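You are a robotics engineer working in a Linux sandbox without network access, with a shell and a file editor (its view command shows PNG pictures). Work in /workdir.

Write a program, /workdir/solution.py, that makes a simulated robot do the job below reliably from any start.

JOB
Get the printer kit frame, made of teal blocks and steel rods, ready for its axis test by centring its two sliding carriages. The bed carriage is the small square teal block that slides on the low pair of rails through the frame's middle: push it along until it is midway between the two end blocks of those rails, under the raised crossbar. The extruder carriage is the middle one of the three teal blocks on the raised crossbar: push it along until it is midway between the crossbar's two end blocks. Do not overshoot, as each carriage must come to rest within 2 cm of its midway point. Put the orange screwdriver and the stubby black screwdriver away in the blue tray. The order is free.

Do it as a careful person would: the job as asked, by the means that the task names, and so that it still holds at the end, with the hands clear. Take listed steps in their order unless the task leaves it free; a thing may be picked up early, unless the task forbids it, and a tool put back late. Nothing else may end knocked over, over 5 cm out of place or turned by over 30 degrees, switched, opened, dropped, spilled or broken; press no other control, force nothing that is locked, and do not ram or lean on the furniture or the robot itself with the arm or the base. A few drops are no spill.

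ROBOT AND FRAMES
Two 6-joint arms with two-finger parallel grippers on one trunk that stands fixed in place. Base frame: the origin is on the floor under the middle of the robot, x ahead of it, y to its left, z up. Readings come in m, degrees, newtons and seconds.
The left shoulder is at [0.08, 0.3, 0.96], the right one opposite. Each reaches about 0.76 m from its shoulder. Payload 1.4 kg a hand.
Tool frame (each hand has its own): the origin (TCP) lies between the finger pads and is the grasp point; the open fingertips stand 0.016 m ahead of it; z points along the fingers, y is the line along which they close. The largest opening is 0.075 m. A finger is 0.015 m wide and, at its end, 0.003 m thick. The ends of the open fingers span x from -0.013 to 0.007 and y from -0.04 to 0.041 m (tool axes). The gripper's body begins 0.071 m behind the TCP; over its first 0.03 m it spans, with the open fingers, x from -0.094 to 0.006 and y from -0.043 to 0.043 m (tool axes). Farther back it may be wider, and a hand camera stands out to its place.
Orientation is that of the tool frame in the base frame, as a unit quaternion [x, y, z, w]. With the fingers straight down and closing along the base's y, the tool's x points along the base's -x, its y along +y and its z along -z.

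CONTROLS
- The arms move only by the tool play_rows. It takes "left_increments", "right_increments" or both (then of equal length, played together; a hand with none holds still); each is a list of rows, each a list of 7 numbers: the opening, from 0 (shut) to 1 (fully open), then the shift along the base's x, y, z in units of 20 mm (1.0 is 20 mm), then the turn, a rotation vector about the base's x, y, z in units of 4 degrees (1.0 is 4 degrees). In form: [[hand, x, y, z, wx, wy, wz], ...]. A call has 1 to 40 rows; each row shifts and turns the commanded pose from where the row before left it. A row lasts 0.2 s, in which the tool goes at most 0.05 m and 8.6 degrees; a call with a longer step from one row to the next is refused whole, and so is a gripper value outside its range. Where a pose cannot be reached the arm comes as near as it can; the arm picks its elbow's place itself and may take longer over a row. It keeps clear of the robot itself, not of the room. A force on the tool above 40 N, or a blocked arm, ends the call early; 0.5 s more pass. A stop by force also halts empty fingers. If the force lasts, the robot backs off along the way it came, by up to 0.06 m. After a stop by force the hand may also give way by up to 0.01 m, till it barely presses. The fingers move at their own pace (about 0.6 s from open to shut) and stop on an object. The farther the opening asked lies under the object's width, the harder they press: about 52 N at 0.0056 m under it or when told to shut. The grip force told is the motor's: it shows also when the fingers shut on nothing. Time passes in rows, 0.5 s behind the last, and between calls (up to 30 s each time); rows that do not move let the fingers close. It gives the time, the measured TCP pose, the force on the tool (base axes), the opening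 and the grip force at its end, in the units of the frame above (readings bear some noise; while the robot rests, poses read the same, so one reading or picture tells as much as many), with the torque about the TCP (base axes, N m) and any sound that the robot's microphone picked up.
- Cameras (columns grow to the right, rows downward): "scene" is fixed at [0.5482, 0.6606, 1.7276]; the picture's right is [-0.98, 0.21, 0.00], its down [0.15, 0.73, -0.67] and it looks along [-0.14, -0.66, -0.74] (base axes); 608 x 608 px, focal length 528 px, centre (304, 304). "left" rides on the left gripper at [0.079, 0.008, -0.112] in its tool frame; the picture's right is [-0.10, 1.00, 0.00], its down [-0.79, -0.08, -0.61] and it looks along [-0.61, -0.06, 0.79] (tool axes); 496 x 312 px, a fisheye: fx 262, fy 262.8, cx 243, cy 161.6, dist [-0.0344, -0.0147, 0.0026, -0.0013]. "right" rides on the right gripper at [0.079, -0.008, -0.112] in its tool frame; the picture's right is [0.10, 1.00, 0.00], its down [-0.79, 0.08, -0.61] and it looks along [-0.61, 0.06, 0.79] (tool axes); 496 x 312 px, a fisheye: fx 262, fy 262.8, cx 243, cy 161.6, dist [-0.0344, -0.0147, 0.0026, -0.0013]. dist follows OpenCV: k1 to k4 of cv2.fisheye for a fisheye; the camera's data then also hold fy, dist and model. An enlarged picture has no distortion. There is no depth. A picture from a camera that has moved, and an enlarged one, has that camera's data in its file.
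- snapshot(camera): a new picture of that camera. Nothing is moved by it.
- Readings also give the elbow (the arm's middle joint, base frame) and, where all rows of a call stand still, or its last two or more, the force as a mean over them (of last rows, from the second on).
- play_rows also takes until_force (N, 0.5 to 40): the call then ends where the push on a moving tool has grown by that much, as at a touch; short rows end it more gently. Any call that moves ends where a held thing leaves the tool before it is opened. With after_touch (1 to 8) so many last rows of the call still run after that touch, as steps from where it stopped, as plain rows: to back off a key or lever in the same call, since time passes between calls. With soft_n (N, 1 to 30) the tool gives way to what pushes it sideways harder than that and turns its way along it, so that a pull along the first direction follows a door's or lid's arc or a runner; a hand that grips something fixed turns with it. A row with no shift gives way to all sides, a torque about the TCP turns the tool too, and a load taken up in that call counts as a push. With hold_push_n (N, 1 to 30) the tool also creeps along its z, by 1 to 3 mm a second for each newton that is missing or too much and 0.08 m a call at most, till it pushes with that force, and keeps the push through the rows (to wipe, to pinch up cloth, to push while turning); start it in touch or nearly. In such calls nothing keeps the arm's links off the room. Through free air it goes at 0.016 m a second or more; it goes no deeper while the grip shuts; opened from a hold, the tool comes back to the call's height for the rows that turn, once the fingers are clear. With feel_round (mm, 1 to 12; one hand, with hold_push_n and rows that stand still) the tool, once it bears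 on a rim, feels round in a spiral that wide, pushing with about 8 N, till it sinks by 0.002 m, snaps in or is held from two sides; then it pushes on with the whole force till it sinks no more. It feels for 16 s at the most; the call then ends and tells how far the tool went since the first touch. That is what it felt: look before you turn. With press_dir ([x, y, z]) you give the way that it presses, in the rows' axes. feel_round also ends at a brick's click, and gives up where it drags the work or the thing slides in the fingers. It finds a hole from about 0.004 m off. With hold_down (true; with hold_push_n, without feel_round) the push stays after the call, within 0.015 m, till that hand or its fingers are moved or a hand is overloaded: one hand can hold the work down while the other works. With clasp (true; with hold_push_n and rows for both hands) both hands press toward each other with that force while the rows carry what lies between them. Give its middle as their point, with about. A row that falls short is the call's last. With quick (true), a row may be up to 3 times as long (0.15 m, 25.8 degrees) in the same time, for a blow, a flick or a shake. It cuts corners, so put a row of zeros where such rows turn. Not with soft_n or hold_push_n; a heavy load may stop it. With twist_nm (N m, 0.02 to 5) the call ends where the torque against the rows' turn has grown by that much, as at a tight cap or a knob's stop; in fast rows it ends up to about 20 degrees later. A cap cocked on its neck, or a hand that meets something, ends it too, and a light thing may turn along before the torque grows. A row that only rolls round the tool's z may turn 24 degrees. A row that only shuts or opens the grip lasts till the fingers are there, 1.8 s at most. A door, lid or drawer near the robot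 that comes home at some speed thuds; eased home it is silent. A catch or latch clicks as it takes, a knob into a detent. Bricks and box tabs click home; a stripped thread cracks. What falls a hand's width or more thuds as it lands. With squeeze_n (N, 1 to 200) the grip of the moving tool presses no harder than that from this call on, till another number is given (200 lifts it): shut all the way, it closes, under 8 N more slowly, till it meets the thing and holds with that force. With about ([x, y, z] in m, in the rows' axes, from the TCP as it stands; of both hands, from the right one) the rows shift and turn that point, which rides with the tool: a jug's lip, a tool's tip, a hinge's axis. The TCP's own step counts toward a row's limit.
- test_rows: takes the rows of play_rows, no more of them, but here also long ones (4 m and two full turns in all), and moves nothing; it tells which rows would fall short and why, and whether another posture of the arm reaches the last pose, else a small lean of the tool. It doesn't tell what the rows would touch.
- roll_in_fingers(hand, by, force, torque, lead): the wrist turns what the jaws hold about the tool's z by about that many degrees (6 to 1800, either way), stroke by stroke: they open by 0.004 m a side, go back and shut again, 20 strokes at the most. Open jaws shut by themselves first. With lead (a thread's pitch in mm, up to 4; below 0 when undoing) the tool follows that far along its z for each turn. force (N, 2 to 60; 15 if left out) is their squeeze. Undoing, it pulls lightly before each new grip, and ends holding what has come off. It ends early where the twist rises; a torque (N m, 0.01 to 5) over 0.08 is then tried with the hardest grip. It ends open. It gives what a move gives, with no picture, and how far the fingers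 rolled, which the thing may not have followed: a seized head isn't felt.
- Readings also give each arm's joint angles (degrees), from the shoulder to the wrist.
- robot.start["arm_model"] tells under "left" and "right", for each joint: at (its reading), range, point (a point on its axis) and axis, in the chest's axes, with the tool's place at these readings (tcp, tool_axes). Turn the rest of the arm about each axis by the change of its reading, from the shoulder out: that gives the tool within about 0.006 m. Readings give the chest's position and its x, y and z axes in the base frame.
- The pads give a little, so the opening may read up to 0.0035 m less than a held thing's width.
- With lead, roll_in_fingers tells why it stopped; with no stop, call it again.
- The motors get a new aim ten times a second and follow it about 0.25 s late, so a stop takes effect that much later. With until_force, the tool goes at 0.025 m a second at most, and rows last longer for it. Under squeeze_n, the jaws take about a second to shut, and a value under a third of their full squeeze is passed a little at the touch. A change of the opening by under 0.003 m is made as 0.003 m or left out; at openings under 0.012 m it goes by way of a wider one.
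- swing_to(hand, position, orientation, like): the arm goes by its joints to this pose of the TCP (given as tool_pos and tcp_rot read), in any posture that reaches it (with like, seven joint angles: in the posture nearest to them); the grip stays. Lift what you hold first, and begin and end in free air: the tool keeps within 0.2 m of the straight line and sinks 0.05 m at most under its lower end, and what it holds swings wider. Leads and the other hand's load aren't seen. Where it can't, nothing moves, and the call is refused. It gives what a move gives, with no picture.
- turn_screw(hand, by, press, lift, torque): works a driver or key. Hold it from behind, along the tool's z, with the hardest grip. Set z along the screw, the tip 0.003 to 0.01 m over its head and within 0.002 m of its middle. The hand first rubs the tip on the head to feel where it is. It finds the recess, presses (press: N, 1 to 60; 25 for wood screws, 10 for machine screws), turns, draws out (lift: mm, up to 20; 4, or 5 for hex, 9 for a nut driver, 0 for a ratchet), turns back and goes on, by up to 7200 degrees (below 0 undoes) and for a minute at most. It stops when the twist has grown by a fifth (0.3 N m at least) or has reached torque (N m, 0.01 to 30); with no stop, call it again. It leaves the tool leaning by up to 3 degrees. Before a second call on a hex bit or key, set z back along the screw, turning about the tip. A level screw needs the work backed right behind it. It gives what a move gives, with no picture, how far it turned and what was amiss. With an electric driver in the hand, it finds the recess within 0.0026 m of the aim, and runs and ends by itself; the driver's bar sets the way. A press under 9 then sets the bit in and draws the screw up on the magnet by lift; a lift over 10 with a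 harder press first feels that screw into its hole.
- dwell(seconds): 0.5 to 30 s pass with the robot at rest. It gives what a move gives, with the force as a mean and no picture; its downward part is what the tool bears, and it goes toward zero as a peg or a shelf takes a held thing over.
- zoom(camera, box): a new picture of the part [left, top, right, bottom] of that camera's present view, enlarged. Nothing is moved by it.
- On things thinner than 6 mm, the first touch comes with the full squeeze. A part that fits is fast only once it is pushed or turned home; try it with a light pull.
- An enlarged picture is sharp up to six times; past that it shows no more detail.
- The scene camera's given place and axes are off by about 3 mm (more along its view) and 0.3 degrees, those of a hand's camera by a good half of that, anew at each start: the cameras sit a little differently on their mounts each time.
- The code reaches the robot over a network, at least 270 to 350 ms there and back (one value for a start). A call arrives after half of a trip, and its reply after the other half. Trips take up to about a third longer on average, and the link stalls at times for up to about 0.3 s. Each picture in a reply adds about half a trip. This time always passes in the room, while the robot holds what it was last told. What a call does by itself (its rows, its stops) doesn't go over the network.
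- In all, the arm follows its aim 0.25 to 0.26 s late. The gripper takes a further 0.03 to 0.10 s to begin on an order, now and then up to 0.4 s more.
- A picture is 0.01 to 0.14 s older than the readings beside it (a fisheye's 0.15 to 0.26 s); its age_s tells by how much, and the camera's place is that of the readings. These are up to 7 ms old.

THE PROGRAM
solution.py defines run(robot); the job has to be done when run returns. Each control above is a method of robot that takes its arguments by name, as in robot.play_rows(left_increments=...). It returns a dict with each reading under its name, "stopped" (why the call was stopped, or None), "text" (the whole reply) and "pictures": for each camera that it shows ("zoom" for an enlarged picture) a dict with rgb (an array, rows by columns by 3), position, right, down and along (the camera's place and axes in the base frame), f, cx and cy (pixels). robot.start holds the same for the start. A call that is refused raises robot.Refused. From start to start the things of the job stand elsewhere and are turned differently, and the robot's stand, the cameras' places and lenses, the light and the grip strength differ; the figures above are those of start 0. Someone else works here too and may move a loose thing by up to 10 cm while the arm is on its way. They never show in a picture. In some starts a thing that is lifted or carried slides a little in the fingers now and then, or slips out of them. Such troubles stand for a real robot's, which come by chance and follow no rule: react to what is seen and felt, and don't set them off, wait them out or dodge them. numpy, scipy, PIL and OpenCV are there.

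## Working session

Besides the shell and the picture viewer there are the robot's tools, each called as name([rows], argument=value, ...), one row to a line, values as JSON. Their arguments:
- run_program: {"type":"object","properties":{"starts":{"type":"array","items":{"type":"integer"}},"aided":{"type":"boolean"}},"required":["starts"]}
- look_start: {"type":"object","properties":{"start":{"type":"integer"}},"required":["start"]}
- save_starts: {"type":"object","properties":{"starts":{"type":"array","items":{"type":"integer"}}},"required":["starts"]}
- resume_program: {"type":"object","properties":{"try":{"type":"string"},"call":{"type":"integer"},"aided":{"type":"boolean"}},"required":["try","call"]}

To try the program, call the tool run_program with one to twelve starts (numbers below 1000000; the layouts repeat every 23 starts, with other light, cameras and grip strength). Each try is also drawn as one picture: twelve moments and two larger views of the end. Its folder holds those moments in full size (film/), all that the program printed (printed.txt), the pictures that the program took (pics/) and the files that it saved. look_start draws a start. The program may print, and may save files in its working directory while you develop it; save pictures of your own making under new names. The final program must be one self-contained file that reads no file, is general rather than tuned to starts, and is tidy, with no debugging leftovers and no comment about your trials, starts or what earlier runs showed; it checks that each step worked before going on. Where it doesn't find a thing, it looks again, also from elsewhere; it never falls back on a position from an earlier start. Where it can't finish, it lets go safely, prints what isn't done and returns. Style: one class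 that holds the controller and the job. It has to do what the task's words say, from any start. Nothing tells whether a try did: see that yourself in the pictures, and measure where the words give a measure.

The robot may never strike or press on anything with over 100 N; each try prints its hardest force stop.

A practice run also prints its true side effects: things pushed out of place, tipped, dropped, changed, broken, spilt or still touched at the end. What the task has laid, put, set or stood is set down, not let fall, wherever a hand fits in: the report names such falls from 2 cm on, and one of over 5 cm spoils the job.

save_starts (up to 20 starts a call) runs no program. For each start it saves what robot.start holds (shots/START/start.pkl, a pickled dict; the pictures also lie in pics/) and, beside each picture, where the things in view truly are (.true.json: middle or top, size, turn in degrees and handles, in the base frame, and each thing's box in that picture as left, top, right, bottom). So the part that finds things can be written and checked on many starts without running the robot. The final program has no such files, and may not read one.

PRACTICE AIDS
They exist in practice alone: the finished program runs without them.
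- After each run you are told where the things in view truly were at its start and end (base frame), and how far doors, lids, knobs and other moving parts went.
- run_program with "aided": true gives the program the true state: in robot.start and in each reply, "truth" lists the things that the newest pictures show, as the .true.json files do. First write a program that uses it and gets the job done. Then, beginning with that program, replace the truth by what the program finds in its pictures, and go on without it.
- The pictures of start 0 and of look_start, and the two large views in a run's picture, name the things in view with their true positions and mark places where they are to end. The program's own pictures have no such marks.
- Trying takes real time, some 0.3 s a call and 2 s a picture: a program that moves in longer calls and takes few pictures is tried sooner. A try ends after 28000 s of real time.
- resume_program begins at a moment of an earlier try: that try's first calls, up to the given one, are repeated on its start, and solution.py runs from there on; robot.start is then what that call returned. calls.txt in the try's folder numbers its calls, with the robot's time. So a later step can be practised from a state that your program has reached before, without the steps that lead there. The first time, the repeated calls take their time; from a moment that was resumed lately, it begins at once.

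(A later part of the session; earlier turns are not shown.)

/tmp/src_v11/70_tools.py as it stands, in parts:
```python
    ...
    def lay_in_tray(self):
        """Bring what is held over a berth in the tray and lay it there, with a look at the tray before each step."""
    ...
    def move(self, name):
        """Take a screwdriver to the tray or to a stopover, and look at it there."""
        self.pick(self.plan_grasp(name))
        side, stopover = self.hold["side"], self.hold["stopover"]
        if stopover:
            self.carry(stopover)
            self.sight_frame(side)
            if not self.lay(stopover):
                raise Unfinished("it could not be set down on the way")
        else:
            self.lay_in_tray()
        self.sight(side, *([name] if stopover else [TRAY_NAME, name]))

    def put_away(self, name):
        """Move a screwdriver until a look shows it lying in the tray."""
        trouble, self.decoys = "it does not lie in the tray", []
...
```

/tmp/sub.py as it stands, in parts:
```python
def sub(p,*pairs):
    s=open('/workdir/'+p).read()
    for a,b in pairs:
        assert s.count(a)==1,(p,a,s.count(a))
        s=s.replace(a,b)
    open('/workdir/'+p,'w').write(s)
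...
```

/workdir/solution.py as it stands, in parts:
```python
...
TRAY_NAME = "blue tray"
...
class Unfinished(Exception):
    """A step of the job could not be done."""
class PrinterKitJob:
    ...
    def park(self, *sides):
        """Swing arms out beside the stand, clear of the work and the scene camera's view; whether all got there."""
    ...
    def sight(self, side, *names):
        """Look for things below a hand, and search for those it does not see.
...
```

View /tmp/a.png

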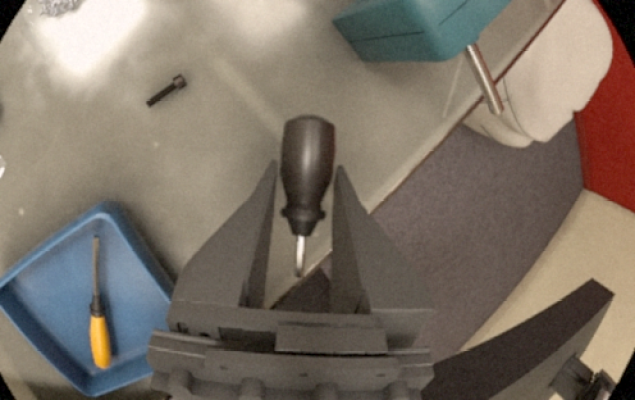

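```bash
cd /workdir && python3 - <<'E'
import sys; sys.path.insert(0,'/tmp')
from sub import *
sub('src/70_tools.py',("""                raise Unfinished("it could not be set down on the way")
        else:
            self.lay_in_tray()
        self.sight(side, *([name] if stopover else [TRAY_NAME, name]))
""","""                raise Unfinished("it could not be set down on the way")
            self.sight(side, name)
            self.park(side)
        else:
            self.lay_in_tray()
            self.sight(side, TRAY_NAME, name)
"""))
E
./build.sh && python3 -c "import ast;ast.parse(open('solution.py').read())" && awk 'length>120{print "long: "FNR}' solution.py; grep -c -E "pickle|LOG|trace\b.*open" solution.py; grep -n -A15 "def move" solution.py; tail -3 solution.py; cp solution.py /tmp/solution_final_v3.py; cp -r src /tmp/src_v12
```

```text
0
587:        def moved(points):
588-            return view["pivot"] + (points - view["pivot"]) @ rotation.T + change[3:]
589-
590-        arms = view["arms"] if view["name"] == "scene" else (moved(view["arms"][0]), view["arms"][1])
591-        return dict(view, axes=rotation @ view["axes"], eye=moved(view["eye"]), pivot=moved(view["pivot"]), arms=arms)
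592-
593-    @staticmethod
594-    def colours(rgb):
595-        """How surely each pixel is teal, blue or orange (0 to 1) against the picture's own greys, and how black."""
596-        level = np.log(cv2.GaussianBlur(rgb.astype(np.float32), (0, 0), 0.7) + 12)
597-        cool, deep = level[..., 1] - level[..., 0], level[..., 2] - level[..., 1]
598-        grey = (np.abs(cool + 0.02) < 0.12) & (np.abs(deep + 0.08) < 0.2) & (np.abs(level[..., 1] - 4.75) < 0.55)
599-        if grey.any():
600-            cool, deep = cool - np.median(cool[grey]), deep - np.median(deep[grey])
601-
602-        def ramp(values, low, high):
--
1604:    def move(self, name):
1605-        """Take a screwdriver to the tray or to a stopover, and look at it there."""
1606-        self.pick(self.plan_grasp(name))
1607-        side, stopover = self.hold["side"], self.hold["stopover"]
1608-        if stopover:
1609-            self.carry(stopover)
1610-            self.sight_frame(side)
1611-            if not self.lay(stopover):
1612-                raise Unfinished("it could not be set down on the way")
1613-            self.sight(side, name)
1614-            self.park(side)
1615-        else:
1616-            self.lay_in_tray()
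1617-            self.sight(side, TRAY_NAME, name)
1618-
1619-    def put_away(self, name):

def run(robot):
    PrinterKitJob(robot).run()
```

run_program(starts=[1013,1014,1015,1016,1017,1018,1019,1020,1021,1022,1023,1031])

```text
start 1013: the program ran to its end; ended at 460 s after 201 calls; force stops 0; side effects: none; picture: runs/037_start1013/film.png
truly, at the start (base frame, m): black stubby screwdriver middle [0.544, -0.218, 0.753], turned -45.0 degrees; finished parts tray middle [0.244, 0.108, 0.754], turned 141.0 degrees; orange screwdriver middle [0.438, -0.113, 0.748], turned -45.0 degrees; bed carriage middle [0.667, 0.047, 0.824], slid to -0.075 (shut -0.125, open 0.12); extruder carriage middle [0.775, 0.076, 1.031], slid to 0.1 (shut -0.085, open 0.115); teal hex driver middle [0.356, 0.295, 0.747], turned -122.0 degrees; orange pulley bag middle [0.377, 0.333, 0.751], turned -44.0 degrees; spare nut bag middle [0.335, 0.261, 0.749], turned -45.0 degrees; long screw bag middle [0.48, 0.337, 0.75], turned -45.0 degrees; steel nut bag middle [0.466, 0.18, 0.752], turned -45.0 degrees; inner tension screw middle [0.527, 0.161, 0.821], turned to 0.0 degrees (shut 0.0, open 1080.0); print spatula middle [0.34, 0.463, 0.776], turned -155.0 degrees; outer tension plunger middle [0.544, 0.17, 0.821], slid to 0.0 (shut 0.0, open 0.002); inner tension plunger middle [0.532, 0.156, 0.821], slid to 0.0 (shut 0.0, open 0.002); long black screw middle [0.553, 0.363, 0.743], turned -46.0 degrees; motor screw bag middle [0.54, 0.423, 0.75], turned -45.0 degrees
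truly, at the end (base frame, m): black stubby screwdriver middle [0.221, 0.141, 0.757], turned -114.0 degrees; finished parts tray middle [0.243, 0.114, 0.754], turned 143.0 degrees; orange screwdriver middle [0.246, 0.118, 0.752], turned 75.0 degrees; bed carriage middle [0.724, -0.003, 0.824], slid to 0.0019 (shut -0.125, open 0.12); extruder carriage middle [0.711, 0.014, 1.028], slid to 0.0095 (shut -0.085, open 0.115); guide book cover middle [0.346, 0.555, 0.767], turned to -0.0 degrees (shut 0.0, open 175.0); white tool tray middle [0.359, 0.579, 0.767], turned -52.0 degrees; print spatula middle [0.34, 0.463, 0.776], turned -155.0 degrees; teal screwdriver middle [0.406, 0.534, 0.781], turned -168.0 degrees; orange pulley bag middle [0.377, 0.333, 0.751], turned -44.0 degrees; spare nut bag middle [0.335, 0.261, 0.749], turned -45.0 degrees
truly, parts that move: bed carriage slides from -125 (shut) to 120 (open) mm: -75 at the start, -75 to 1.9 on the way, 1.9 at the end; extruder carriage slides from -85 (shut) to 115 (open) mm: 100 at the start, 9.4 to 100 on the way, 9.5 at the end; inner tension screw turns from 0 (shut) to 1080 (open) degrees: 0 at the start, 0 to 0 on the way, 0 at the end; outer tension plunger slides from 0 (shut) to 2 (open) mm: 0 at the start, 0 to 0 on the way, 0 at the end; inner tension plunger slides from 0 (shut) to 2 (open) mm: 0 at the start, 0 to 0 on the way, 0 at the end; guide book cover turns from 0 (shut) to 175 (open) degrees: -0 at the start, -0 to -0 on the way, -0 at the end; tape lock slides from 0 (shut) to 7 (open) mm: 0 at the start, 0 to 0 on the way, 0 at the end; pliers handle turns from 0 (shut) to 24 (open) degrees: -0 at the start, -0 to -0 on the way, -0 at the end
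Both carriages are centred and both screwdrivers lie in the blue tray.

start 1014: the program ran to its end; ended at 643 s after 217 calls; force stops 0; side effects: none; picture: runs/037_start1014/film.png
truly, at the start (base frame, m): black stubby screwdriver middle [0.23, -0.539, 0.753], turned -90.0 degrees; finished parts tray middle [0.265, 0.02, 0.754], turned 54.0 degrees; orange screwdriver middle [0.23, -0.389, 0.748], turned -90.0 degrees; bed carriage middle [0.505, -0.439, 0.824], slid to -0.075 (shut -0.125, open 0.12); extruder carriage middle [0.602, -0.494, 1.031], slid to 0.1 (shut -0.085, open 0.115); gantry motor lead middle [0.336, -0.479, 0.867]; tape lock middle [0.265, -0.821, 0.754], slid to 0.0 (shut 0.0, open 0.007); plate cleaner spray trigger middle [0.65, 0.36, 0.92], turned to -0.0 degrees (shut 0.0, open 20.0); gantry cable bundle middle [0.389, -0.507, 0.75], turned -94.0 degrees; maroon nut driver middle [0.4, -0.772, 0.758], turned -46.0 degrees; tape measure middle [0.261, -0.854, 0.754], turned -162.0 degrees; large hex key middle [0.427, -0.638, 0.743], turned -70.0 degrees; tape hook middle [0.255, -0.876, 0.754], slid to -0.0 (shut 0.0, open 0.5); plate cleaner spray middle [0.68, 0.365, 0.852], turned 10.0 degrees; guide book cover middle [0.637, 0.148, 0.767], turned to -0.0 degrees (shut 0.0, open 175.0); assembly guide book middle [0.637, 0.148, 0.755], turned -97.0 degrees
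truly, at the end (base frame, m): black stubby screwdriver middle [0.232, 0.034, 0.757], turned 72.0 degrees; finished parts tray middle [0.263, 0.019, 0.754], turned 54.0 degrees; orange screwdriver middle [0.264, 0.03, 0.752], turned 95.0 degrees; bed carriage middle [0.509, -0.512, 0.824], slid to -0.002 (shut -0.125, open 0.12); extruder carriage middle [0.512, -0.494, 1.029], slid to 0.0104 (shut -0.085, open 0.115); gantry motor lead middle [0.336, -0.478, 0.867]; gantry cable bundle middle [0.389, -0.507, 0.75], turned -94.0 degrees; tape measure middle [0.261, -0.854, 0.754], turned -162.0 degrees; maroon nut driver middle [0.4, -0.772, 0.758], turned -46.0 degrees; large hex key middle [0.427, -0.638, 0.743], turned -70.0 degrees; cross gantry middle [0.492, -0.507, 1.028], slid to -0.0019 (shut -0.1, open 0.1)
truly, parts that move: bed carriage slides from -125 (shut) to 120 (open) mm: -75 at the start, -75 to -2 on the way, -2 at the end; extruder carriage slides from -85 (shut) to 115 (open) mm: 100 at the start, 10.4 to 100 on the way, 10.4 at the end; tape lock slides from 0 (shut) to 7 (open) mm: 0 at the start, 0 to 0 on the way, 0 at the end; plate cleaner spray trigger turns from 0 (shut) to 20 (open) degrees: -0 at the start, -0 to -0 on the way, -0 at the end; tape hook slides from 0 (shut) to 500 (open) mm: -0 at the start, -0 to -0 on the way, -0 at the end; guide book cover turns from 0 (shut) to 175 (open) degrees: -0 at the start, -0 to -0 on the way, -0 at the end; feed key slides from 0 (shut) to 2 (open) mm: -0 at the start, -0 to -0 on the way, -0 at the end; heat key slides from 0 (shut) to 2 (open) mm: -0 at the start, -0 to -0 on the way, -0 at the end
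Both carriages are centred and both screwdrivers lie in the blue tray.

start 1015: the program ran to its end; ended at 338 s after 155 calls; force stops 0; side effects: none; picture: runs/037_start1015/film.png
truly, at the start (base frame, m): black stubby screwdriver middle [0.544, -0.218, 0.753], turned -45.0 degrees; finished parts tray middle [0.234, 0.186, 0.754], turned -119.0 degrees; orange screwdriver middle [0.438, -0.113, 0.748], turned -45.0 degrees; bed carriage middle [0.667, 0.047, 0.824], slid to -0.075 (shut -0.125, open 0.12); extruder carriage middle [0.775, 0.076, 1.031], slid to 0.1 (shut -0.085, open 0.115); teal hex driver middle [0.356, 0.295, 0.747], turned -122.0 degrees; orange pulley bag middle [0.377, 0.333, 0.751], turned -44.0 degrees; spare nut bag middle [0.335, 0.261, 0.749], turned -45.0 degrees; long screw bag middle [0.48, 0.337, 0.75], turned -45.0 degrees; steel nut bag middle [0.466, 0.18, 0.752], turned -45.0 degrees; inner tension plunger middle [0.532, 0.156, 0.821], slid to 0.0 (shut 0.0, open 0.002); print spatula middle [0.34, 0.463, 0.776], turned -155.0 degrees; long black screw middle [0.553, 0.363, 0.743], turned -46.0 degrees; motor screw bag middle [0.54, 0.423, 0.75], turned -45.0 degrees; filament offcut middle [0.569, 0.279, 0.741], turned -45.0 degrees; short black screw middle [0.377, 0.111, 0.744], turned 123.0 degrees
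truly, at the end (base frame, m): black stubby screwdriver middle [0.265, 0.212, 0.757], turned -34.0 degrees; finished parts tray middle [0.237, 0.188, 0.754], turned -119.0 degrees; orange screwdriver middle [0.228, 0.193, 0.752], turned 109.0 degrees; bed carriage middle [0.725, -0.005, 0.824], slid to 0.0026 (shut -0.125, open 0.12); extruder carriage middle [0.712, 0.013, 1.029], slid to 0.0107 (shut -0.085, open 0.115); guide book cover middle [0.346, 0.555, 0.767], turned to -0.0 degrees (shut 0.0, open 175.0); white tool tray middle [0.359, 0.579, 0.767], turned -52.0 degrees; print spatula middle [0.34, 0.463, 0.776], turned -155.0 degrees
truly, parts that move: bed carriage slides from -125 (shut) to 120 (open) mm: -75 at the start, -75 to 2.6 on the way, 2.6 at the end; extruder carriage slides from -85 (shut) to 115 (open) mm: 100 at the start, 10.7 to 100 on the way, 10.7 at the end; inner tension plunger slides from 0 (shut) to 2 (open) mm: 0 at the start, 0 to 0 on the way, 0 at the end; guide book cover turns from 0 (shut) to 175 (open) degrees: -0 at the start, -0 to -0 on the way, -0 at the end; tape lock slides from 0 (shut) to 7 (open) mm: 0 at the start, 0 to 0 on the way, 0 at the end; pliers handle turns from 0 (shut) to 24 (open) degrees: -0 at the start, -0 to -0 on the way, -0 at the end; outer tension plunger slides from 0 (shut) to 2 (open) mm: 0 at the start, 0 to 0 on the way, 0 at the end; inner tension screw turns from 0 (shut) to 1080 (open) degrees: 0 at the start, 0 to 0 on the way, 0 at the end
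Both carriages are centred and both screwdrivers lie in the blue tray.

start 1016: the program ran to its end; ended at 338 s after 157 calls; force stops 0; side effects: none; picture: runs/037_start1016/film.png
truly, at the start (base frame, m): black stubby screwdriver middle [0.544, -0.218, 0.753], turned -45.0 degrees; finished parts tray middle [0.264, 0.15, 0.754], turned 0.0 degrees; orange screwdriver middle [0.438, -0.113, 0.748], turned -45.0 degrees; bed carriage middle [0.667, 0.047, 0.824], slid to -0.075 (shut -0.125, open 0.12); extruder carriage middle [0.775, 0.076, 1.031], slid to 0.1 (shut -0.085, open 0.115); teal hex driver middle [0.356, 0.295, 0.747], turned -122.0 degrees; orange pulley bag middle [0.377, 0.333, 0.751], turned -44.0 degrees; spare nut bag middle [0.335, 0.261, 0.749], turned -45.0 degrees; long screw bag middle [0.48, 0.337, 0.75], turned -45.0 degrees; steel nut bag middle [0.466, 0.18, 0.752], turned -45.0 degrees; inner tension screw middle [0.527, 0.161, 0.821], turned to 0.0 degrees (shut 0.0, open 1080.0); inner tension plunger middle [0.532, 0.156, 0.821], slid to 0.0 (shut 0.0, open 0.002); print spatula middle [0.34, 0.463, 0.776], turned -155.0 degrees; long black screw middle [0.553, 0.363, 0.743], turned -46.0 degrees; motor screw bag middle [0.54, 0.423, 0.75], turned -45.0 degrees; filament offcut middle [0.569, 0.279, 0.741], turned -45.0 degrees
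truly, at the end (base frame, m): black stubby screwdriver middle [0.292, 0.15, 0.757], turned 60.0 degrees; finished parts tray middle [0.265, 0.149, 0.754], turned 0.0 degrees; orange screwdriver middle [0.266, 0.158, 0.752], turned 43.0 degrees; bed carriage middle [0.723, -0.004, 0.824], slid to 0.0007 (shut -0.125, open 0.12); extruder carriage middle [0.711, 0.012, 1.029], slid to 0.0091 (shut -0.085, open 0.115); plate cleaner spray middle [0.223, 0.739, 0.852], turned 55.0 degrees; guide book cover middle [0.346, 0.555, 0.767], turned to -0.0 degrees (shut 0.0, open 175.0); assembly guide book middle [0.346, 0.555, 0.755], turned -52.0 degrees; white tool tray middle [0.359, 0.579, 0.767], turned -52.0 degrees; print spatula middle [0.34, 0.463, 0.776], turned -155.0 degrees; teal screwdriver middle [0.406, 0.534, 0.781], turned -168.0 degrees; orange pulley bag middle [0.377, 0.333, 0.751], turned -44.0 degrees
truly, parts that move: bed carriage slides from -125 (shut) to 120 (open) mm: -75 at the start, -75 to 0.7 on the way, 0.7 at the end; extruder carriage slides from -85 (shut) to 115 (open) mm: 100 at the start, 9.1 to 100 on the way, 9.1 at the end; inner tension screw turns from 0 (shut) to 1080 (open) degrees: 0 at the start, 0 to 0 on the way, 0 at the end; inner tension plunger slides from 0 (shut) to 2 (open) mm: 0 at the start, 0 to 0 on the way, 0 at the end; guide book cover turns from 0 (shut) to 175 (open) degrees: -0 at the start, -0 to -0 on the way, -0 at the end; tape lock slides from 0 (shut) to 7 (open) mm: 0 at the start, 0 to 0 on the way, 0 at the end; pliers handle turns from 0 (shut) to 24 (open) degrees: -0 at the start, -0 to -0 on the way, -0 at the end; outer tension plunger slides from 0 (shut) to 2 (open) mm: 0 at the start,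 0 to 0 on the way, 0 at the end
Both carriages are centred and both screwdrivers lie in the blue tray.

start 1017: the program ran to its end; ended at 274 s after 135 calls; force stops 0; side effects: none; picture: runs/037_start1017/film.png
truly, at the start (base frame, m): black stubby screwdriver middle [0.544, -0.148, 0.753], turned -45.0 degrees; finished parts tray middle [0.256, 0.163, 0.754], turned -20.0 degrees; orange screwdriver middle [0.438, -0.042, 0.748], turned -45.0 degrees; bed carriage middle [0.667, 0.118, 0.824], slid to -0.075 (shut -0.125, open 0.12); extruder carriage middle [0.775, 0.147, 1.031], slid to 0.1 (shut -0.085, open 0.115); teal hex driver middle [0.356, 0.366, 0.747], turned -122.0 degrees; spare nut bag middle [0.335, 0.332, 0.749], turned -45.0 degrees; steel nut bag middle [0.466, 0.25, 0.752], turned -45.0 degrees; inner tension screw middle [0.527, 0.232, 0.821], turned to 0.0 degrees (shut 0.0, open 1080.0); outer tension screw middle [0.539, 0.245, 0.821], turned to 0.0 degrees (shut 0.0, open 1080.0); inner tension plunger middle [0.532, 0.227, 0.821], slid to 0.0 (shut 0.0, open 0.002); outer tension plunger middle [0.544, 0.24, 0.821], slid to 0.0 (shut 0.0, open 0.002); orange pulley bag middle [0.377, 0.403, 0.751], turned -44.0 degrees; short black screw middle [0.377, 0.181, 0.744], turned 123.0 degrees; long screw bag middle [0.48, 0.407, 0.75], turned -45.0 degrees; filament offcut middle [0.569, 0.35, 0.741], turned -45.0 degrees
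truly, at the end (base frame, m): black stubby screwdriver middle [0.278, 0.177, 0.757], turned 118.0 degrees; finished parts tray middle [0.254, 0.161, 0.754], turned -21.0 degrees; orange screwdriver middle [0.247, 0.168, 0.752], turned -63.0 degrees; bed carriage middle [0.723, 0.067, 0.824], slid to -0.0001 (shut -0.125, open 0.12); extruder carriage middle [0.715, 0.087, 1.029], slid to 0.0155 (shut -0.085, open 0.115); plate cleaner spray trigger middle [0.205, 0.785, 0.92], turned to -0.0 degrees (shut 0.0, open 20.0); plate cleaner spray middle [0.223, 0.81, 0.852], turned 55.0 degrees; sponge middle [-0.035, 0.834, 0.756]; long screw tray middle [0.117, 0.838, 0.75], turned -41.0 degrees; guide book cover middle [0.346, 0.625, 0.767], turned to -0.0 degrees (shut 0.0, open 175.0); assembly guide book middle [0.346, 0.625, 0.755], turned -52.0 degrees; print spatula middle [0.34, 0.534, 0.776], turned -155.0 degrees; white tool tray middle [0.359, 0.649, 0.767], turned -52.0 degrees; felt glue dauber middle [0.074, 0.909, 0.774], turned -45.0 degrees; short screw tray middle [0.165, 0.898, 0.75], turned -48.0 degrees; orange pulley bag middle [0.377, 0.403, 0.751], turned -44.0 degrees
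truly, parts that move: bed carriage slides from -125 (shut) to 120 (open) mm: -75 at the start, -75 to -0.1 on the way, -0.1 at the end; extruder carriage slides from -85 (shut) to 115 (open) mm: 100 at the start, 15.5 to 100 on the way, 15.5 at the end; inner tension screw turns from 0 (shut) to 1080 (open) degrees: 0 at the start, 0 to 0 on the way, 0 at the end; outer tension screw turns from 0 (shut) to 1080 (open) degrees: 0 at the start, 0 to 0 on the way, 0 at the end; inner tension plunger slides from 0 (shut) to 2 (open) mm: 0 at the start, 0 to 0 on the way, 0 at the end; outer tension plunger slides from 0 (shut) to 2 (open) mm: 0 at the start, 0 to 0 on the way, 0 at the end; guide book cover turns from 0 (shut) to 175 (open) degrees: -0 at the start, -0 to -0 on the way, -0 at the end; pliers handle turns from 0 (shut) to 24 (open) degrees: -0 at the start, -0 to -0 on the way, -0 at the end
Both carriages are centred and both screwdrivers lie in the blue tray.

start 1018: the program ran to its end; ended at 326 s after 148 calls; force stops 0; side effects: none; picture: runs/037_start1018/film.png
truly, at the start (base frame, m): black stubby screwdriver middle [0.544, -0.006, 0.753], turned -45.0 degrees; finished parts tray middle [0.252, 0.395, 0.754], turned 150.0 degrees; orange screwdriver middle [0.438, 0.1, 0.748], turned -45.0 degrees; bed carriage middle [0.667, 0.259, 0.824], slid to -0.075 (shut -0.125, open 0.12); extruder carriage middle [0.775, 0.288, 1.031], slid to 0.1 (shut -0.085, open 0.115); short black screw middle [0.377, 0.323, 0.744], turned 123.0 degrees; steel nut bag middle [0.466, 0.392, 0.752], turned -45.0 degrees; pliers handle middle [0.556, 0.269, 0.745], turned to -0.0 degrees (shut 0.0, open 24.0); blue pliers middle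 [0.581, 0.298, 0.745], turned -45.0 degrees; teal hex driver middle [0.356, 0.507, 0.747], turned -122.0 degrees; spare nut bag middle [0.335, 0.473, 0.749], turned -45.0 degrees; gantry motor lead middle [0.576, 0.112, 0.867]; bed motor lead middle [0.615, 0.409, 0.75]; orange pulley bag middle [0.377, 0.545, 0.751], turned -44.0 degrees; filament offcut middle [0.569, 0.491, 0.741], turned -45.0 degrees; long screw bag middle [0.48, 0.549, 0.75], turned -45.0 degrees
truly, at the end (base frame, m): black stubby screwdriver middle [0.286, 0.389, 0.757], turned 42.0 degrees; finished parts tray middle [0.252, 0.395, 0.754], turned 150.0 degrees; orange screwdriver middle [0.252, 0.403, 0.752], turned 18.0 degrees; bed carriage middle [0.722, 0.209, 0.824], slid to -0.0009 (shut -0.125, open 0.12); extruder carriage middle [0.715, 0.229, 1.029], slid to 0.0155 (shut -0.085, open 0.115); spare nut bag middle [0.335, 0.473, 0.749], turned -45.0 degrees; orange pulley bag middle [0.377, 0.545, 0.751], turned -44.0 degrees; print spatula middle [0.34, 0.675, 0.776], turned -155.0 degrees; teal hex driver middle [0.356, 0.507, 0.747], turned -122.0 degrees; guide book cover middle [0.346, 0.767, 0.767], turned to -0.0 degrees (shut 0.0, open 175.0); assembly guide book middle [0.346, 0.767, 0.755], turned -52.0 degrees; plate cleaner spray trigger middle [0.205, 0.926, 0.92], turned to -0.0 degrees (shut 0.0, open 20.0); white tool tray middle [0.359, 0.791, 0.767], turned -52.0 degrees; short black screw middle [0.377, 0.323, 0.744], turned 123.0 degrees; teal screwdriver middle [0.406, 0.746, 0.781], turned -168.0 degrees; long screw bag middle [0.48, 0.549, 0.75], turned -45.0 degrees
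truly, parts that move: bed carriage slides from -125 (shut) to 120 (open) mm: -75 at the start, -75 to -0.9 on the way, -0.9 at the end; extruder carriage slides from -85 (shut) to 115 (open) mm: 100 at the start, 15.5 to 100 on the way, 15.5 at the end; pliers handle turns from 0 (shut) to 24 (open) degrees: -0 at the start, -0 to -0 on the way, -0 at the end; guide book cover turns from 0 (shut) to 175 (open) degrees: -0 at the start, -0 to -0 on the way, -0 at the end; plate cleaner spray trigger turns from 0 (shut) to 20 (open) degrees: -0 at the start, -0 to -0 on the way, -0 at the end; tape lock slides from 0 (shut) to 7 (open) mm: 0 at the start, 0 to 0 on the way, 0 at the end; cross gantry slides from -100 (shut) to 100 (open) mm: -0.6 at the start, -2 to -0.6 on the way, -2 at the end; inner tension plunger slides from 0 (shut) to 2 (open) mm: 0 at the start, 0 to 0 on the way, 0 at the end
Both carriages are centred and both screwdrivers lie in the blue tray.

start 1019: the program ran to its end; ended at 288 s after 132 calls; force stops 0; side effects: none; picture: runs/037_start1019/film.png
truly, at the start (base frame, m): black stubby screwdriver middle [0.28, -0.589, 0.753], turned -90.0 degrees; finished parts tray middle [0.298, -0.049, 0.754], turned 109.0 degrees; orange screwdriver middle [0.28, -0.439, 0.748], turned -90.0 degrees; bed carriage middle [0.555, -0.489, 0.824], slid to -0.075 (shut -0.125, open 0.12); extruder carriage middle [0.652, -0.544, 1.031], slid to 0.1 (shut -0.085, open 0.115); gantry motor lead middle [0.386, -0.529, 0.867]; gantry cable bundle middle [0.439, -0.557, 0.75], turned -94.0 degrees; sponge middle [0.565, 0.515, 0.756]; plate cleaner spray trigger middle [0.7, 0.31, 0.92], turned to -0.0 degrees (shut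 0.0, open 20.0); tape lock middle [0.315, -0.871, 0.754], slid to 0.0 (shut 0.0, open 0.007); maroon nut driver middle [0.45, -0.822, 0.758], turned -46.0 degrees; long screw tray middle [0.675, 0.41, 0.75], turned -86.0 degrees; large hex key middle [0.477, -0.688, 0.743], turned -70.0 degrees; tape measure middle [0.311, -0.904, 0.754], turned -162.0 degrees; plate cleaner spray middle [0.73, 0.315, 0.852], turned 10.0 degrees; tape hook middle [0.305, -0.926, 0.754], slid to -0.0 (shut 0.0, open 0.5)
truly, at the end (base frame, m): black stubby screwdriver middle [0.307, -0.077, 0.757], turned -12.0 degrees; finished parts tray middle [0.297, -0.051, 0.754], turned 109.0 degrees; orange screwdriver middle [0.303, -0.044, 0.752], turned -27.0 degrees; bed carriage middle [0.559, -0.565, 0.824], slid to 0.0018 (shut -0.125, open 0.12); extruder carriage middle [0.563, -0.544, 1.029], slid to 0.0115 (shut -0.085, open 0.115); gantry motor lead middle [0.386, -0.528, 0.866]; gantry cable bundle middle [0.439, -0.557, 0.75], turned -94.0 degrees
truly, parts that move: bed carriage slides from -125 (shut) to 120 (open) mm: -75 at the start, -75 to 1.8 on the way, 1.8 at the end; extruder carriage slides from -85 (shut) to 115 (open) mm: 100 at the start, 11.5 to 100 on the way, 11.5 at the end; plate cleaner spray trigger turns from 0 (shut) to 20 (open) degrees: -0 at the start, -0 to -0 on the way, -0 at the end; tape lock slides from 0 (shut) to 7 (open) mm: 0 at the start, 0 to 0 on the way, 0 at the end; tape hook slides from 0 (shut) to 500 (open) mm: -0 at the start, -0 to -0 on the way, -0 at the end; cross gantry slides from -100 (shut) to 100 (open) mm: -0.6 at the start, -2.2 to -0.6 on the way, -2.2 at the end; pliers handle turns from 0 (shut) to 24 (open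) degrees: -0 at the start, -0 to -0 on the way, -0 at the end; inner tension plunger slides from 0 (shut) to 2 (open) mm: 0 at the start, 0 to 0 on the way, 0 at the end
Both carriages are centred and both screwdrivers lie in the blue tray.

start 1020: the program ran to its end; ended at 721 s after 233 calls; force stops 0; side effects: none; picture: runs/037_start1020/film.png
truly, at the start (base frame, m): black stubby screwdriver middle [0.544, -0.218, 0.753], turned -45.0 degrees; finished parts tray middle [0.216, 0.161, 0.754], turned -135.0 degrees; orange screwdriver middle [0.438, -0.113, 0.748], turned -45.0 degrees; bed carriage middle [0.667, 0.047, 0.824], slid to -0.075 (shut -0.125, open 0.12); extruder carriage middle [0.775, 0.076, 1.031], slid to 0.1 (shut -0.085, open 0.115); teal hex driver middle [0.356, 0.295, 0.747], turned -122.0 degrees; orange pulley bag middle [0.377, 0.333, 0.751], turned -44.0 degrees; spare nut bag middle [0.335, 0.261, 0.749], turned -45.0 degrees; long screw bag middle [0.48, 0.337, 0.75], turned -45.0 degrees; steel nut bag middle [0.466, 0.18, 0.752], turned -45.0 degrees; outer tension screw middle [0.539, 0.175, 0.821], turned to 0.0 degrees (shut 0.0, open 1080.0); inner tension screw middle [0.527, 0.161, 0.821], turned to 0.0 degrees (shut 0.0, open 1080.0); outer tension plunger middle [0.544, 0.17, 0.821], slid to 0.0 (shut 0.0, open 0.002); inner tension plunger middle [0.532, 0.156, 0.821], slid to 0.0 (shut 0.0, open 0.002); print spatula middle [0.34, 0.463, 0.776], turned -155.0 degrees; long black screw middle [0.553, 0.363, 0.743], turned -46.0 degrees
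truly, at the end (base frame, m): black stubby screwdriver middle [0.218, 0.135, 0.757], turned 56.0 degrees; finished parts tray middle [0.215, 0.158, 0.754], turned -135.0 degrees; orange screwdriver middle [0.222, 0.165, 0.752], turned 4.0 degrees; bed carriage middle [0.721, -0.002, 0.824], slid to -0.0028 (shut -0.125, open 0.12); extruder carriage middle [0.712, 0.014, 1.029], slid to 0.0117 (shut -0.085, open 0.115); guide book cover middle [0.346, 0.555, 0.767], turned to -0.0 degrees (shut 0.0, open 175.0); white tool tray middle [0.359, 0.579, 0.767], turned -52.0 degrees; print spatula middle [0.34, 0.463, 0.776], turned -155.0 degrees; orange pulley bag middle [0.377, 0.333, 0.751], turned -44.0 degrees
truly, parts that move: bed carriage slides from -125 (shut) to 120 (open) mm: -75 at the start, -75 to -2.8 on the way, -2.8 at the end; extruder carriage slides from -85 (shut) to 115 (open) mm: 100 at the start, 11.7 to 100 on the way, 11.7 at the end; outer tension screw turns from 0 (shut) to 1080 (open) degrees: 0 at the start, 0 to 0 on the way, 0 at the end; inner tension screw turns from 0 (shut) to 1080 (open) degrees: 0 at the start, 0 to 0 on the way, 0 at the end; outer tension plunger slides from 0 (shut) to 2 (open) mm: 0 at the start, 0 to 0 on the way, 0 at the end; inner tension plunger slides from 0 (shut) to 2 (open) mm: 0 at the start, 0 to 0 on the way, 0 at the end; guide book cover turns from 0 (shut) to 175 (open) degrees: -0 at the start, -0 to -0 on the way, -0 at the end; pliers handle turns from 0 (shut) to 24 (open) degrees: -0 at the start, -0 to -0 on the way, -0 at the end
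Both carriages are centred and both screwdrivers lie in the blue tray.

start 1021: the program ran to its end; ended at 349 s after 155 calls; force stops 0; side effects: none; picture: runs/037_start1021/film.png
truly, at the start (base frame, m): black stubby screwdriver middle [0.28, -0.539, 0.753], turned -90.0 degrees; finished parts tray middle [0.338, -0.076, 0.754], turned 118.0 degrees; orange screwdriver middle [0.28, -0.389, 0.748], turned -90.0 degrees; bed carriage middle [0.555, -0.439, 0.824], slid to -0.075 (shut -0.125, open 0.12); extruder carriage middle [0.652, -0.494, 1.031], slid to 0.1 (shut -0.085, open 0.115); gantry motor lead middle [0.386, -0.479, 0.867]; tape lock middle [0.315, -0.821, 0.754], slid to 0.0 (shut 0.0, open 0.007); tape measure middle [0.311, -0.854, 0.754], turned -162.0 degrees; tape hook middle [0.305, -0.876, 0.754], slid to -0.0 (shut 0.0, open 0.5); gantry cable bundle middle [0.439, -0.507, 0.75], turned -94.0 degrees; plate cleaner spray trigger middle [0.7, 0.36, 0.92], turned to -0.0 degrees (shut 0.0, open 20.0); large hex key middle [0.477, -0.638, 0.743], turned -70.0 degrees; sponge middle [0.565, 0.565, 0.756]; feed key middle [0.332, -0.921, 0.771], slid to -0.0 (shut 0.0, open 0.002); guide book cover middle [0.687, 0.148, 0.767], turned to -0.0 degrees (shut 0.0, open 175.0); long screw tray middle [0.675, 0.46, 0.75], turned -86.0 degrees
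truly, at the end (base frame, m): black stubby screwdriver middle [0.354, -0.074, 0.757], turned 64.0 degrees; finished parts tray middle [0.34, -0.077, 0.754], turned 118.0 degrees; orange screwdriver middle [0.336, -0.054, 0.752], turned -116.0 degrees; bed carriage middle [0.559, -0.512, 0.824], slid to -0.0015 (shut -0.125, open 0.12); extruder carriage middle [0.564, -0.494, 1.029], slid to 0.0119 (shut -0.085, open 0.115); gantry motor lead middle [0.386, -0.478, 0.867]; tape lock middle [0.315, -0.821, 0.754], slid to 0.0 (shut 0.0, open 0.007); tape measure middle [0.311, -0.854, 0.754], turned -162.0 degrees; gantry cable bundle middle [0.439, -0.507, 0.75], turned -94.0 degrees
truly, parts that move: bed carriage slides from -125 (shut) to 120 (open) mm: -75 at the start, -75 to -1.5 on the way, -1.5 at the end; extruder carriage slides from -85 (shut) to 115 (open) mm: 100 at the start, 11.9 to 100 on the way, 11.9 at the end; tape lock slides from 0 (shut) to 7 (open) mm: 0 at the start, 0 to 0 on the way, 0 at the end; tape hook slides from 0 (shut) to 500 (open) mm: -0 at the start, -0 to -0 on the way, -0 at the end; plate cleaner spray trigger turns from 0 (shut) to 20 (open) degrees: -0 at the start, -0 to -0 on the way, -0 at the end; feed key slides from 0 (shut) to 2 (open) mm: -0 at the start, -0 to -0 on the way, -0 at the end; guide book cover turns from 0 (shut) to 175 (open) degrees: -0 at the start, -0 to -0 on the way, -0 at the end; heat key slides from 0 (shut) to 2 (open) mm: -0 at the start, -0 to -0 on the way, -0 at the end
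Both carriages are centred and both screwdrivers lie in the blue tray.

start 1022: the program ran to its end; ended at 363 s after 150 calls; force stops 0; side effects: none; picture: runs/037_start1022/film.png
truly, at the start (base frame, m): black stubby screwdriver middle [0.544, -0.148, 0.753], turned -45.0 degrees; finished parts tray middle [0.253, 0.245, 0.754], turned 166.0 degrees; orange screwdriver middle [0.438, -0.042, 0.748], turned -45.0 degrees; bed carriage middle [0.667, 0.118, 0.824], slid to -0.075 (shut -0.125, open 0.12); extruder carriage middle [0.775, 0.147, 1.031], slid to 0.1 (shut -0.085, open 0.115); teal hex driver middle [0.356, 0.366, 0.747], turned -122.0 degrees; spare nut bag middle [0.335, 0.332, 0.749], turned -45.0 degrees; steel nut bag middle [0.466, 0.25, 0.752], turned -45.0 degrees; inner tension screw middle [0.527, 0.232, 0.821], turned to 0.0 degrees (shut 0.0, open 1080.0); outer tension screw middle [0.539, 0.245, 0.821], turned to 0.0 degrees (shut 0.0, open 1080.0); inner tension plunger middle [0.532, 0.227, 0.821], slid to 0.0 (shut 0.0, open 0.002); orange pulley bag middle [0.377, 0.403, 0.751], turned -44.0 degrees; outer tension plunger middle [0.544, 0.24, 0.821], slid to 0.0 (shut 0.0, open 0.002); short black screw middle [0.377, 0.181, 0.744], turned 123.0 degrees; long screw bag middle [0.48, 0.407, 0.75], turned -45.0 degrees; filament offcut middle [0.569, 0.35, 0.741], turned -45.0 degrees
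truly, at the end (base frame, m): black stubby screwdriver middle [0.276, 0.237, 0.757], turned 46.0 degrees; finished parts tray middle [0.253, 0.244, 0.754], turned 166.0 degrees; orange screwdriver middle [0.25, 0.248, 0.752], turned 28.0 degrees; bed carriage middle [0.724, 0.066, 0.824], slid to 0.0015 (shut -0.125, open 0.12); extruder carriage middle [0.71, 0.082, 1.029], slid to 0.0089 (shut -0.085, open 0.115); plate cleaner spray middle [0.223, 0.81, 0.852], turned 55.0 degrees; guide book cover middle [0.346, 0.625, 0.767], turned to -0.0 degrees (shut 0.0, open 175.0); print spatula middle [0.34, 0.534, 0.776], turned -155.0 degrees; white tool tray middle [0.359, 0.649, 0.767], turned -52.0 degrees; orange pulley bag middle [0.377, 0.403, 0.751], turned -44.0 degrees; spare nut bag middle [0.335, 0.332, 0.749], turned -45.0 degrees; teal screwdriver middle [0.406, 0.605, 0.781], turned -168.0 degrees; teal hex driver middle [0.356, 0.366, 0.747], turned -122.0 degrees
truly, parts that move: bed carriage slides from -125 (shut) to 120 (open) mm: -75 at the start, -75 to 1.5 on the way, 1.5 at the end; extruder carriage slides from -85 (shut) to 115 (open) mm: 100 at the start, 8.9 to 100 on the way, 8.9 at the end; inner tension screw turns from 0 (shut) to 1080 (open) degrees: 0 at the start, 0 to 0 on the way, 0 at the end; outer tension screw turns from 0 (shut) to 1080 (open) degrees: 0 at the start, 0 to 0 on the way, 0 at the end; inner tension plunger slides from 0 (shut) to 2 (open) mm: 0 at the start, 0 to 0 on the way, 0 at the end; outer tension plunger slides from 0 (shut) to 2 (open) mm: 0 at the start, 0 to 0 on the way, 0 at the end; guide book cover turns from 0 (shut) to 175 (open) degrees: -0 at the start, -0 to -0 on the way, -0 at the end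; pliers handle turns from 0 (shut) to 24 (open) degrees: -0 at the start, -0 to -0 on the way, -0 at the end
Both carriages are centred and both screwdrivers lie in the blue tray.

start 1023: the program ran to its end; ended at 364 s after 174 calls; force stops 0; side effects: none; picture: runs/037_start1023/film.png
truly, at the start (base frame, m): black stubby screwdriver middle [0.544, -0.148, 0.753], turned -45.0 degrees; finished parts tray middle [0.239, 0.249, 0.754], turned 116.0 degrees; orange screwdriver middle [0.438, -0.042, 0.748], turned -45.0 degrees; bed carriage middle [0.667, 0.118, 0.824], slid to -0.075 (shut -0.125, open 0.12); extruder carriage middle [0.775, 0.147, 1.031], slid to 0.1 (shut -0.085, open 0.115); teal hex driver middle [0.356, 0.366, 0.747], turned -122.0 degrees; spare nut bag middle [0.335, 0.332, 0.749], turned -45.0 degrees; steel nut bag middle [0.466, 0.25, 0.752], turned -45.0 degrees; inner tension screw middle [0.527, 0.232, 0.821], turned to 0.0 degrees (shut 0.0, open 1080.0); outer tension screw middle [0.539, 0.245, 0.821], turned to 0.0 degrees (shut 0.0, open 1080.0); inner tension plunger middle [0.532, 0.227, 0.821], slid to 0.0 (shut 0.0, open 0.002); orange pulley bag middle [0.377, 0.403, 0.751], turned -44.0 degrees; outer tension plunger middle [0.544, 0.24, 0.821], slid to 0.0 (shut 0.0, open 0.002); short black screw middle [0.377, 0.181, 0.744], turned 123.0 degrees; long screw bag middle [0.48, 0.407, 0.75], turned -45.0 degrees; filament offcut middle [0.569, 0.35, 0.741], turned -45.0 degrees
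truly, at the end (base frame, m): black stubby screwdriver middle [0.25, 0.237, 0.757], turned -21.0 degrees; finished parts tray middle [0.235, 0.246, 0.754], turned 115.0 degrees; orange screwdriver middle [0.231, 0.266, 0.752], turned 159.0 degrees; bed carriage middle [0.724, 0.066, 0.824], slid to 0.0012 (shut -0.125, open 0.12); extruder carriage middle [0.711, 0.083, 1.029], slid to 0.0099 (shut -0.085, open 0.115); plate cleaner spray middle [0.223, 0.81, 0.852], turned 55.0 degrees; guide book cover middle [0.346, 0.625, 0.767], turned to -0.0 degrees (shut 0.0, open 175.0); assembly guide book middle [0.346, 0.625, 0.755], turned -52.0 degrees; print spatula middle [0.34, 0.534, 0.776], turned -155.0 degrees; white tool tray middle [0.359, 0.649, 0.767], turned -52.0 degrees; orange pulley bag middle [0.377, 0.403, 0.751], turned -44.0 degrees; spare nut bag middle [0.335, 0.332, 0.749], turned -45.0 degrees; teal screwdriver middle [0.406, 0.605, 0.781], turned -168.0 degrees
truly, parts that move: bed carriage slides from -125 (shut) to 120 (open) mm: -75 at the start, -75 to 1.2 on the way, 1.2 at the end; extruder carriage slides from -85 (shut) to 115 (open) mm: 100 at the start, 9.9 to 100 on the way, 9.9 at the end; inner tension screw turns from 0 (shut) to 1080 (open) degrees: 0 at the start, 0 to 0 on the way, 0 at the end; outer tension screw turns from 0 (shut) to 1080 (open) degrees: 0 at the start, 0 to 0 on the way, 0 at the end; inner tension plunger slides from 0 (shut) to 2 (open) mm: 0 at the start, 0 to 0 on the way, 0 at the end; outer tension plunger slides from 0 (shut) to 2 (open) mm: 0 at the start, 0 to 0 on the way, 0 at the end; guide book cover turns from 0 (shut) to 175 (open) degrees: -0 at the start, -0 to -0 on the way, -0 at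 the end; pliers handle turns from 0 (shut) to 24 (open) degrees: -0 at the start, -0 to -0 on the way, -0 at the end
Both carriages are centred and both screwdrivers lie in the blue tray.

start 1031: the program ran to its end; ended at 397 s after 176 calls; force stops 0; side effects: none; picture: runs/037_start1031/film.png
truly, at the start (base frame, m): black stubby screwdriver middle [0.544, -0.148, 0.753], turned -45.0 degrees; finished parts tray middle [0.229, 0.291, 0.754], turned -33.0 degrees; orange screwdriver middle [0.438, -0.042, 0.748], turned -45.0 degrees; bed carriage middle [0.667, 0.118, 0.824], slid to -0.075 (shut -0.125, open 0.12); extruder carriage middle [0.775, 0.147, 1.031], slid to 0.1 (shut -0.085, open 0.115); teal hex driver middle [0.356, 0.366, 0.747], turned -122.0 degrees; spare nut bag middle [0.335, 0.332, 0.749], turned -45.0 degrees; steel nut bag middle [0.466, 0.25, 0.752], turned -45.0 degrees; inner tension screw middle [0.527, 0.232, 0.821], turned to 0.0 degrees (shut 0.0, open 1080.0); outer tension screw middle [0.539, 0.245, 0.821], turned to 0.0 degrees (shut 0.0, open 1080.0); outer tension plunger middle [0.544, 0.24, 0.821], slid to 0.0 (shut 0.0, open 0.002); orange pulley bag middle [0.377, 0.403, 0.751], turned -44.0 degrees; short black screw middle [0.377, 0.181, 0.744], turned 123.0 degrees; long screw bag middle [0.48, 0.407, 0.75], turned -45.0 degrees; filament offcut middle [0.569, 0.35, 0.741], turned -45.0 degrees; long black screw middle [0.553, 0.434, 0.743], turned -46.0 degrees
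truly, at the end (base frame, m): black stubby screwdriver middle [0.25, 0.307, 0.757], turned 117.0 degrees; finished parts tray middle [0.231, 0.292, 0.754], turned -33.0 degrees; orange screwdriver middle [0.221, 0.296, 0.752], turned 107.0 degrees; bed carriage middle [0.722, 0.068, 0.824], slid to -0.0006 (shut -0.125, open 0.12); extruder carriage middle [0.713, 0.085, 1.029], slid to 0.0124 (shut -0.085, open 0.115); plate cleaner spray trigger middle [0.205, 0.785, 0.92], turned to -0.0 degrees (shut 0.0, open 20.0); plate cleaner spray middle [0.223, 0.81, 0.852], turned 55.0 degrees; guide book cover middle [0.346, 0.625, 0.767], turned to -0.0 degrees (shut 0.0, open 175.0); print spatula middle [0.34, 0.534, 0.776], turned -155.0 degrees; white tool tray middle [0.359, 0.649, 0.767], turned -52.0 degrees; orange pulley bag middle [0.377, 0.403, 0.751], turned -44.0 degrees; spare nut bag middle [0.335, 0.332, 0.749], turned -45.0 degrees; teal screwdriver middle [0.406, 0.605, 0.781], turned -168.0 degrees; short screw tray middle [0.165, 0.898, 0.75], turned -48.0 degrees; teal hex driver middle [0.356, 0.366, 0.747], turned -122.0 degrees
truly, parts that move: bed carriage slides from -125 (shut) to 120 (open) mm: -75 at the start, -75 to -0.6 on the way, -0.6 at the end; extruder carriage slides from -85 (shut) to 115 (open) mm: 100 at the start, 12.4 to 100 on the way, 12.4 at the end; inner tension screw turns from 0 (shut) to 1080 (open) degrees: 0 at the start, 0 to 0 on the way, 0 at the end; outer tension screw turns from 0 (shut) to 1080 (open) degrees: 0 at the start, 0 to 0 on the way, 0 at the end; outer tension plunger slides from 0 (shut) to 2 (open) mm: 0 at the start, 0 to 0 on the way, 0 at the end; guide book cover turns from 0 (shut) to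 175 (open) degrees: -0 at the start, -0 to -0 on the way, -0 at the end; inner tension plunger slides from 0 (shut) to 2 (open) mm: 0 at the start, 0 to 0 on the way, 0 at the end; pliers handle turns from 0 (shut) to 24 (open) degrees: -0 at the start, -0 to -0 on the way, -0 at the end
Both carriages are centred and both screwdrivers lie in the blue tray.
```

```bash
cd /workdir && cmp solution.py /tmp/solution_final_v3.py && echo same && wc -l solution.py && for s in 1013 1014 1020; do echo "== $s"; ls runs/037_start$s | head -20; cat runs/037_start$s/printed.txt | tail -20; done
```

```text
same
1678 solution.py
== 1013
calls.txt
film
film.png
pics
printed.txt
solution.py
Both carriages are centred and both screwdrivers lie in the blue tray.
== 1014
calls.txt
film
film.png
pics
printed.txt
solution.py
Both carriages are centred and both screwdrivers lie in the blue tray.
== 1020
calls.txt
film
film.png
pics
printed.txt
solution.py
Both carriages are centred and both screwdrivers lie in the blue tray.
```

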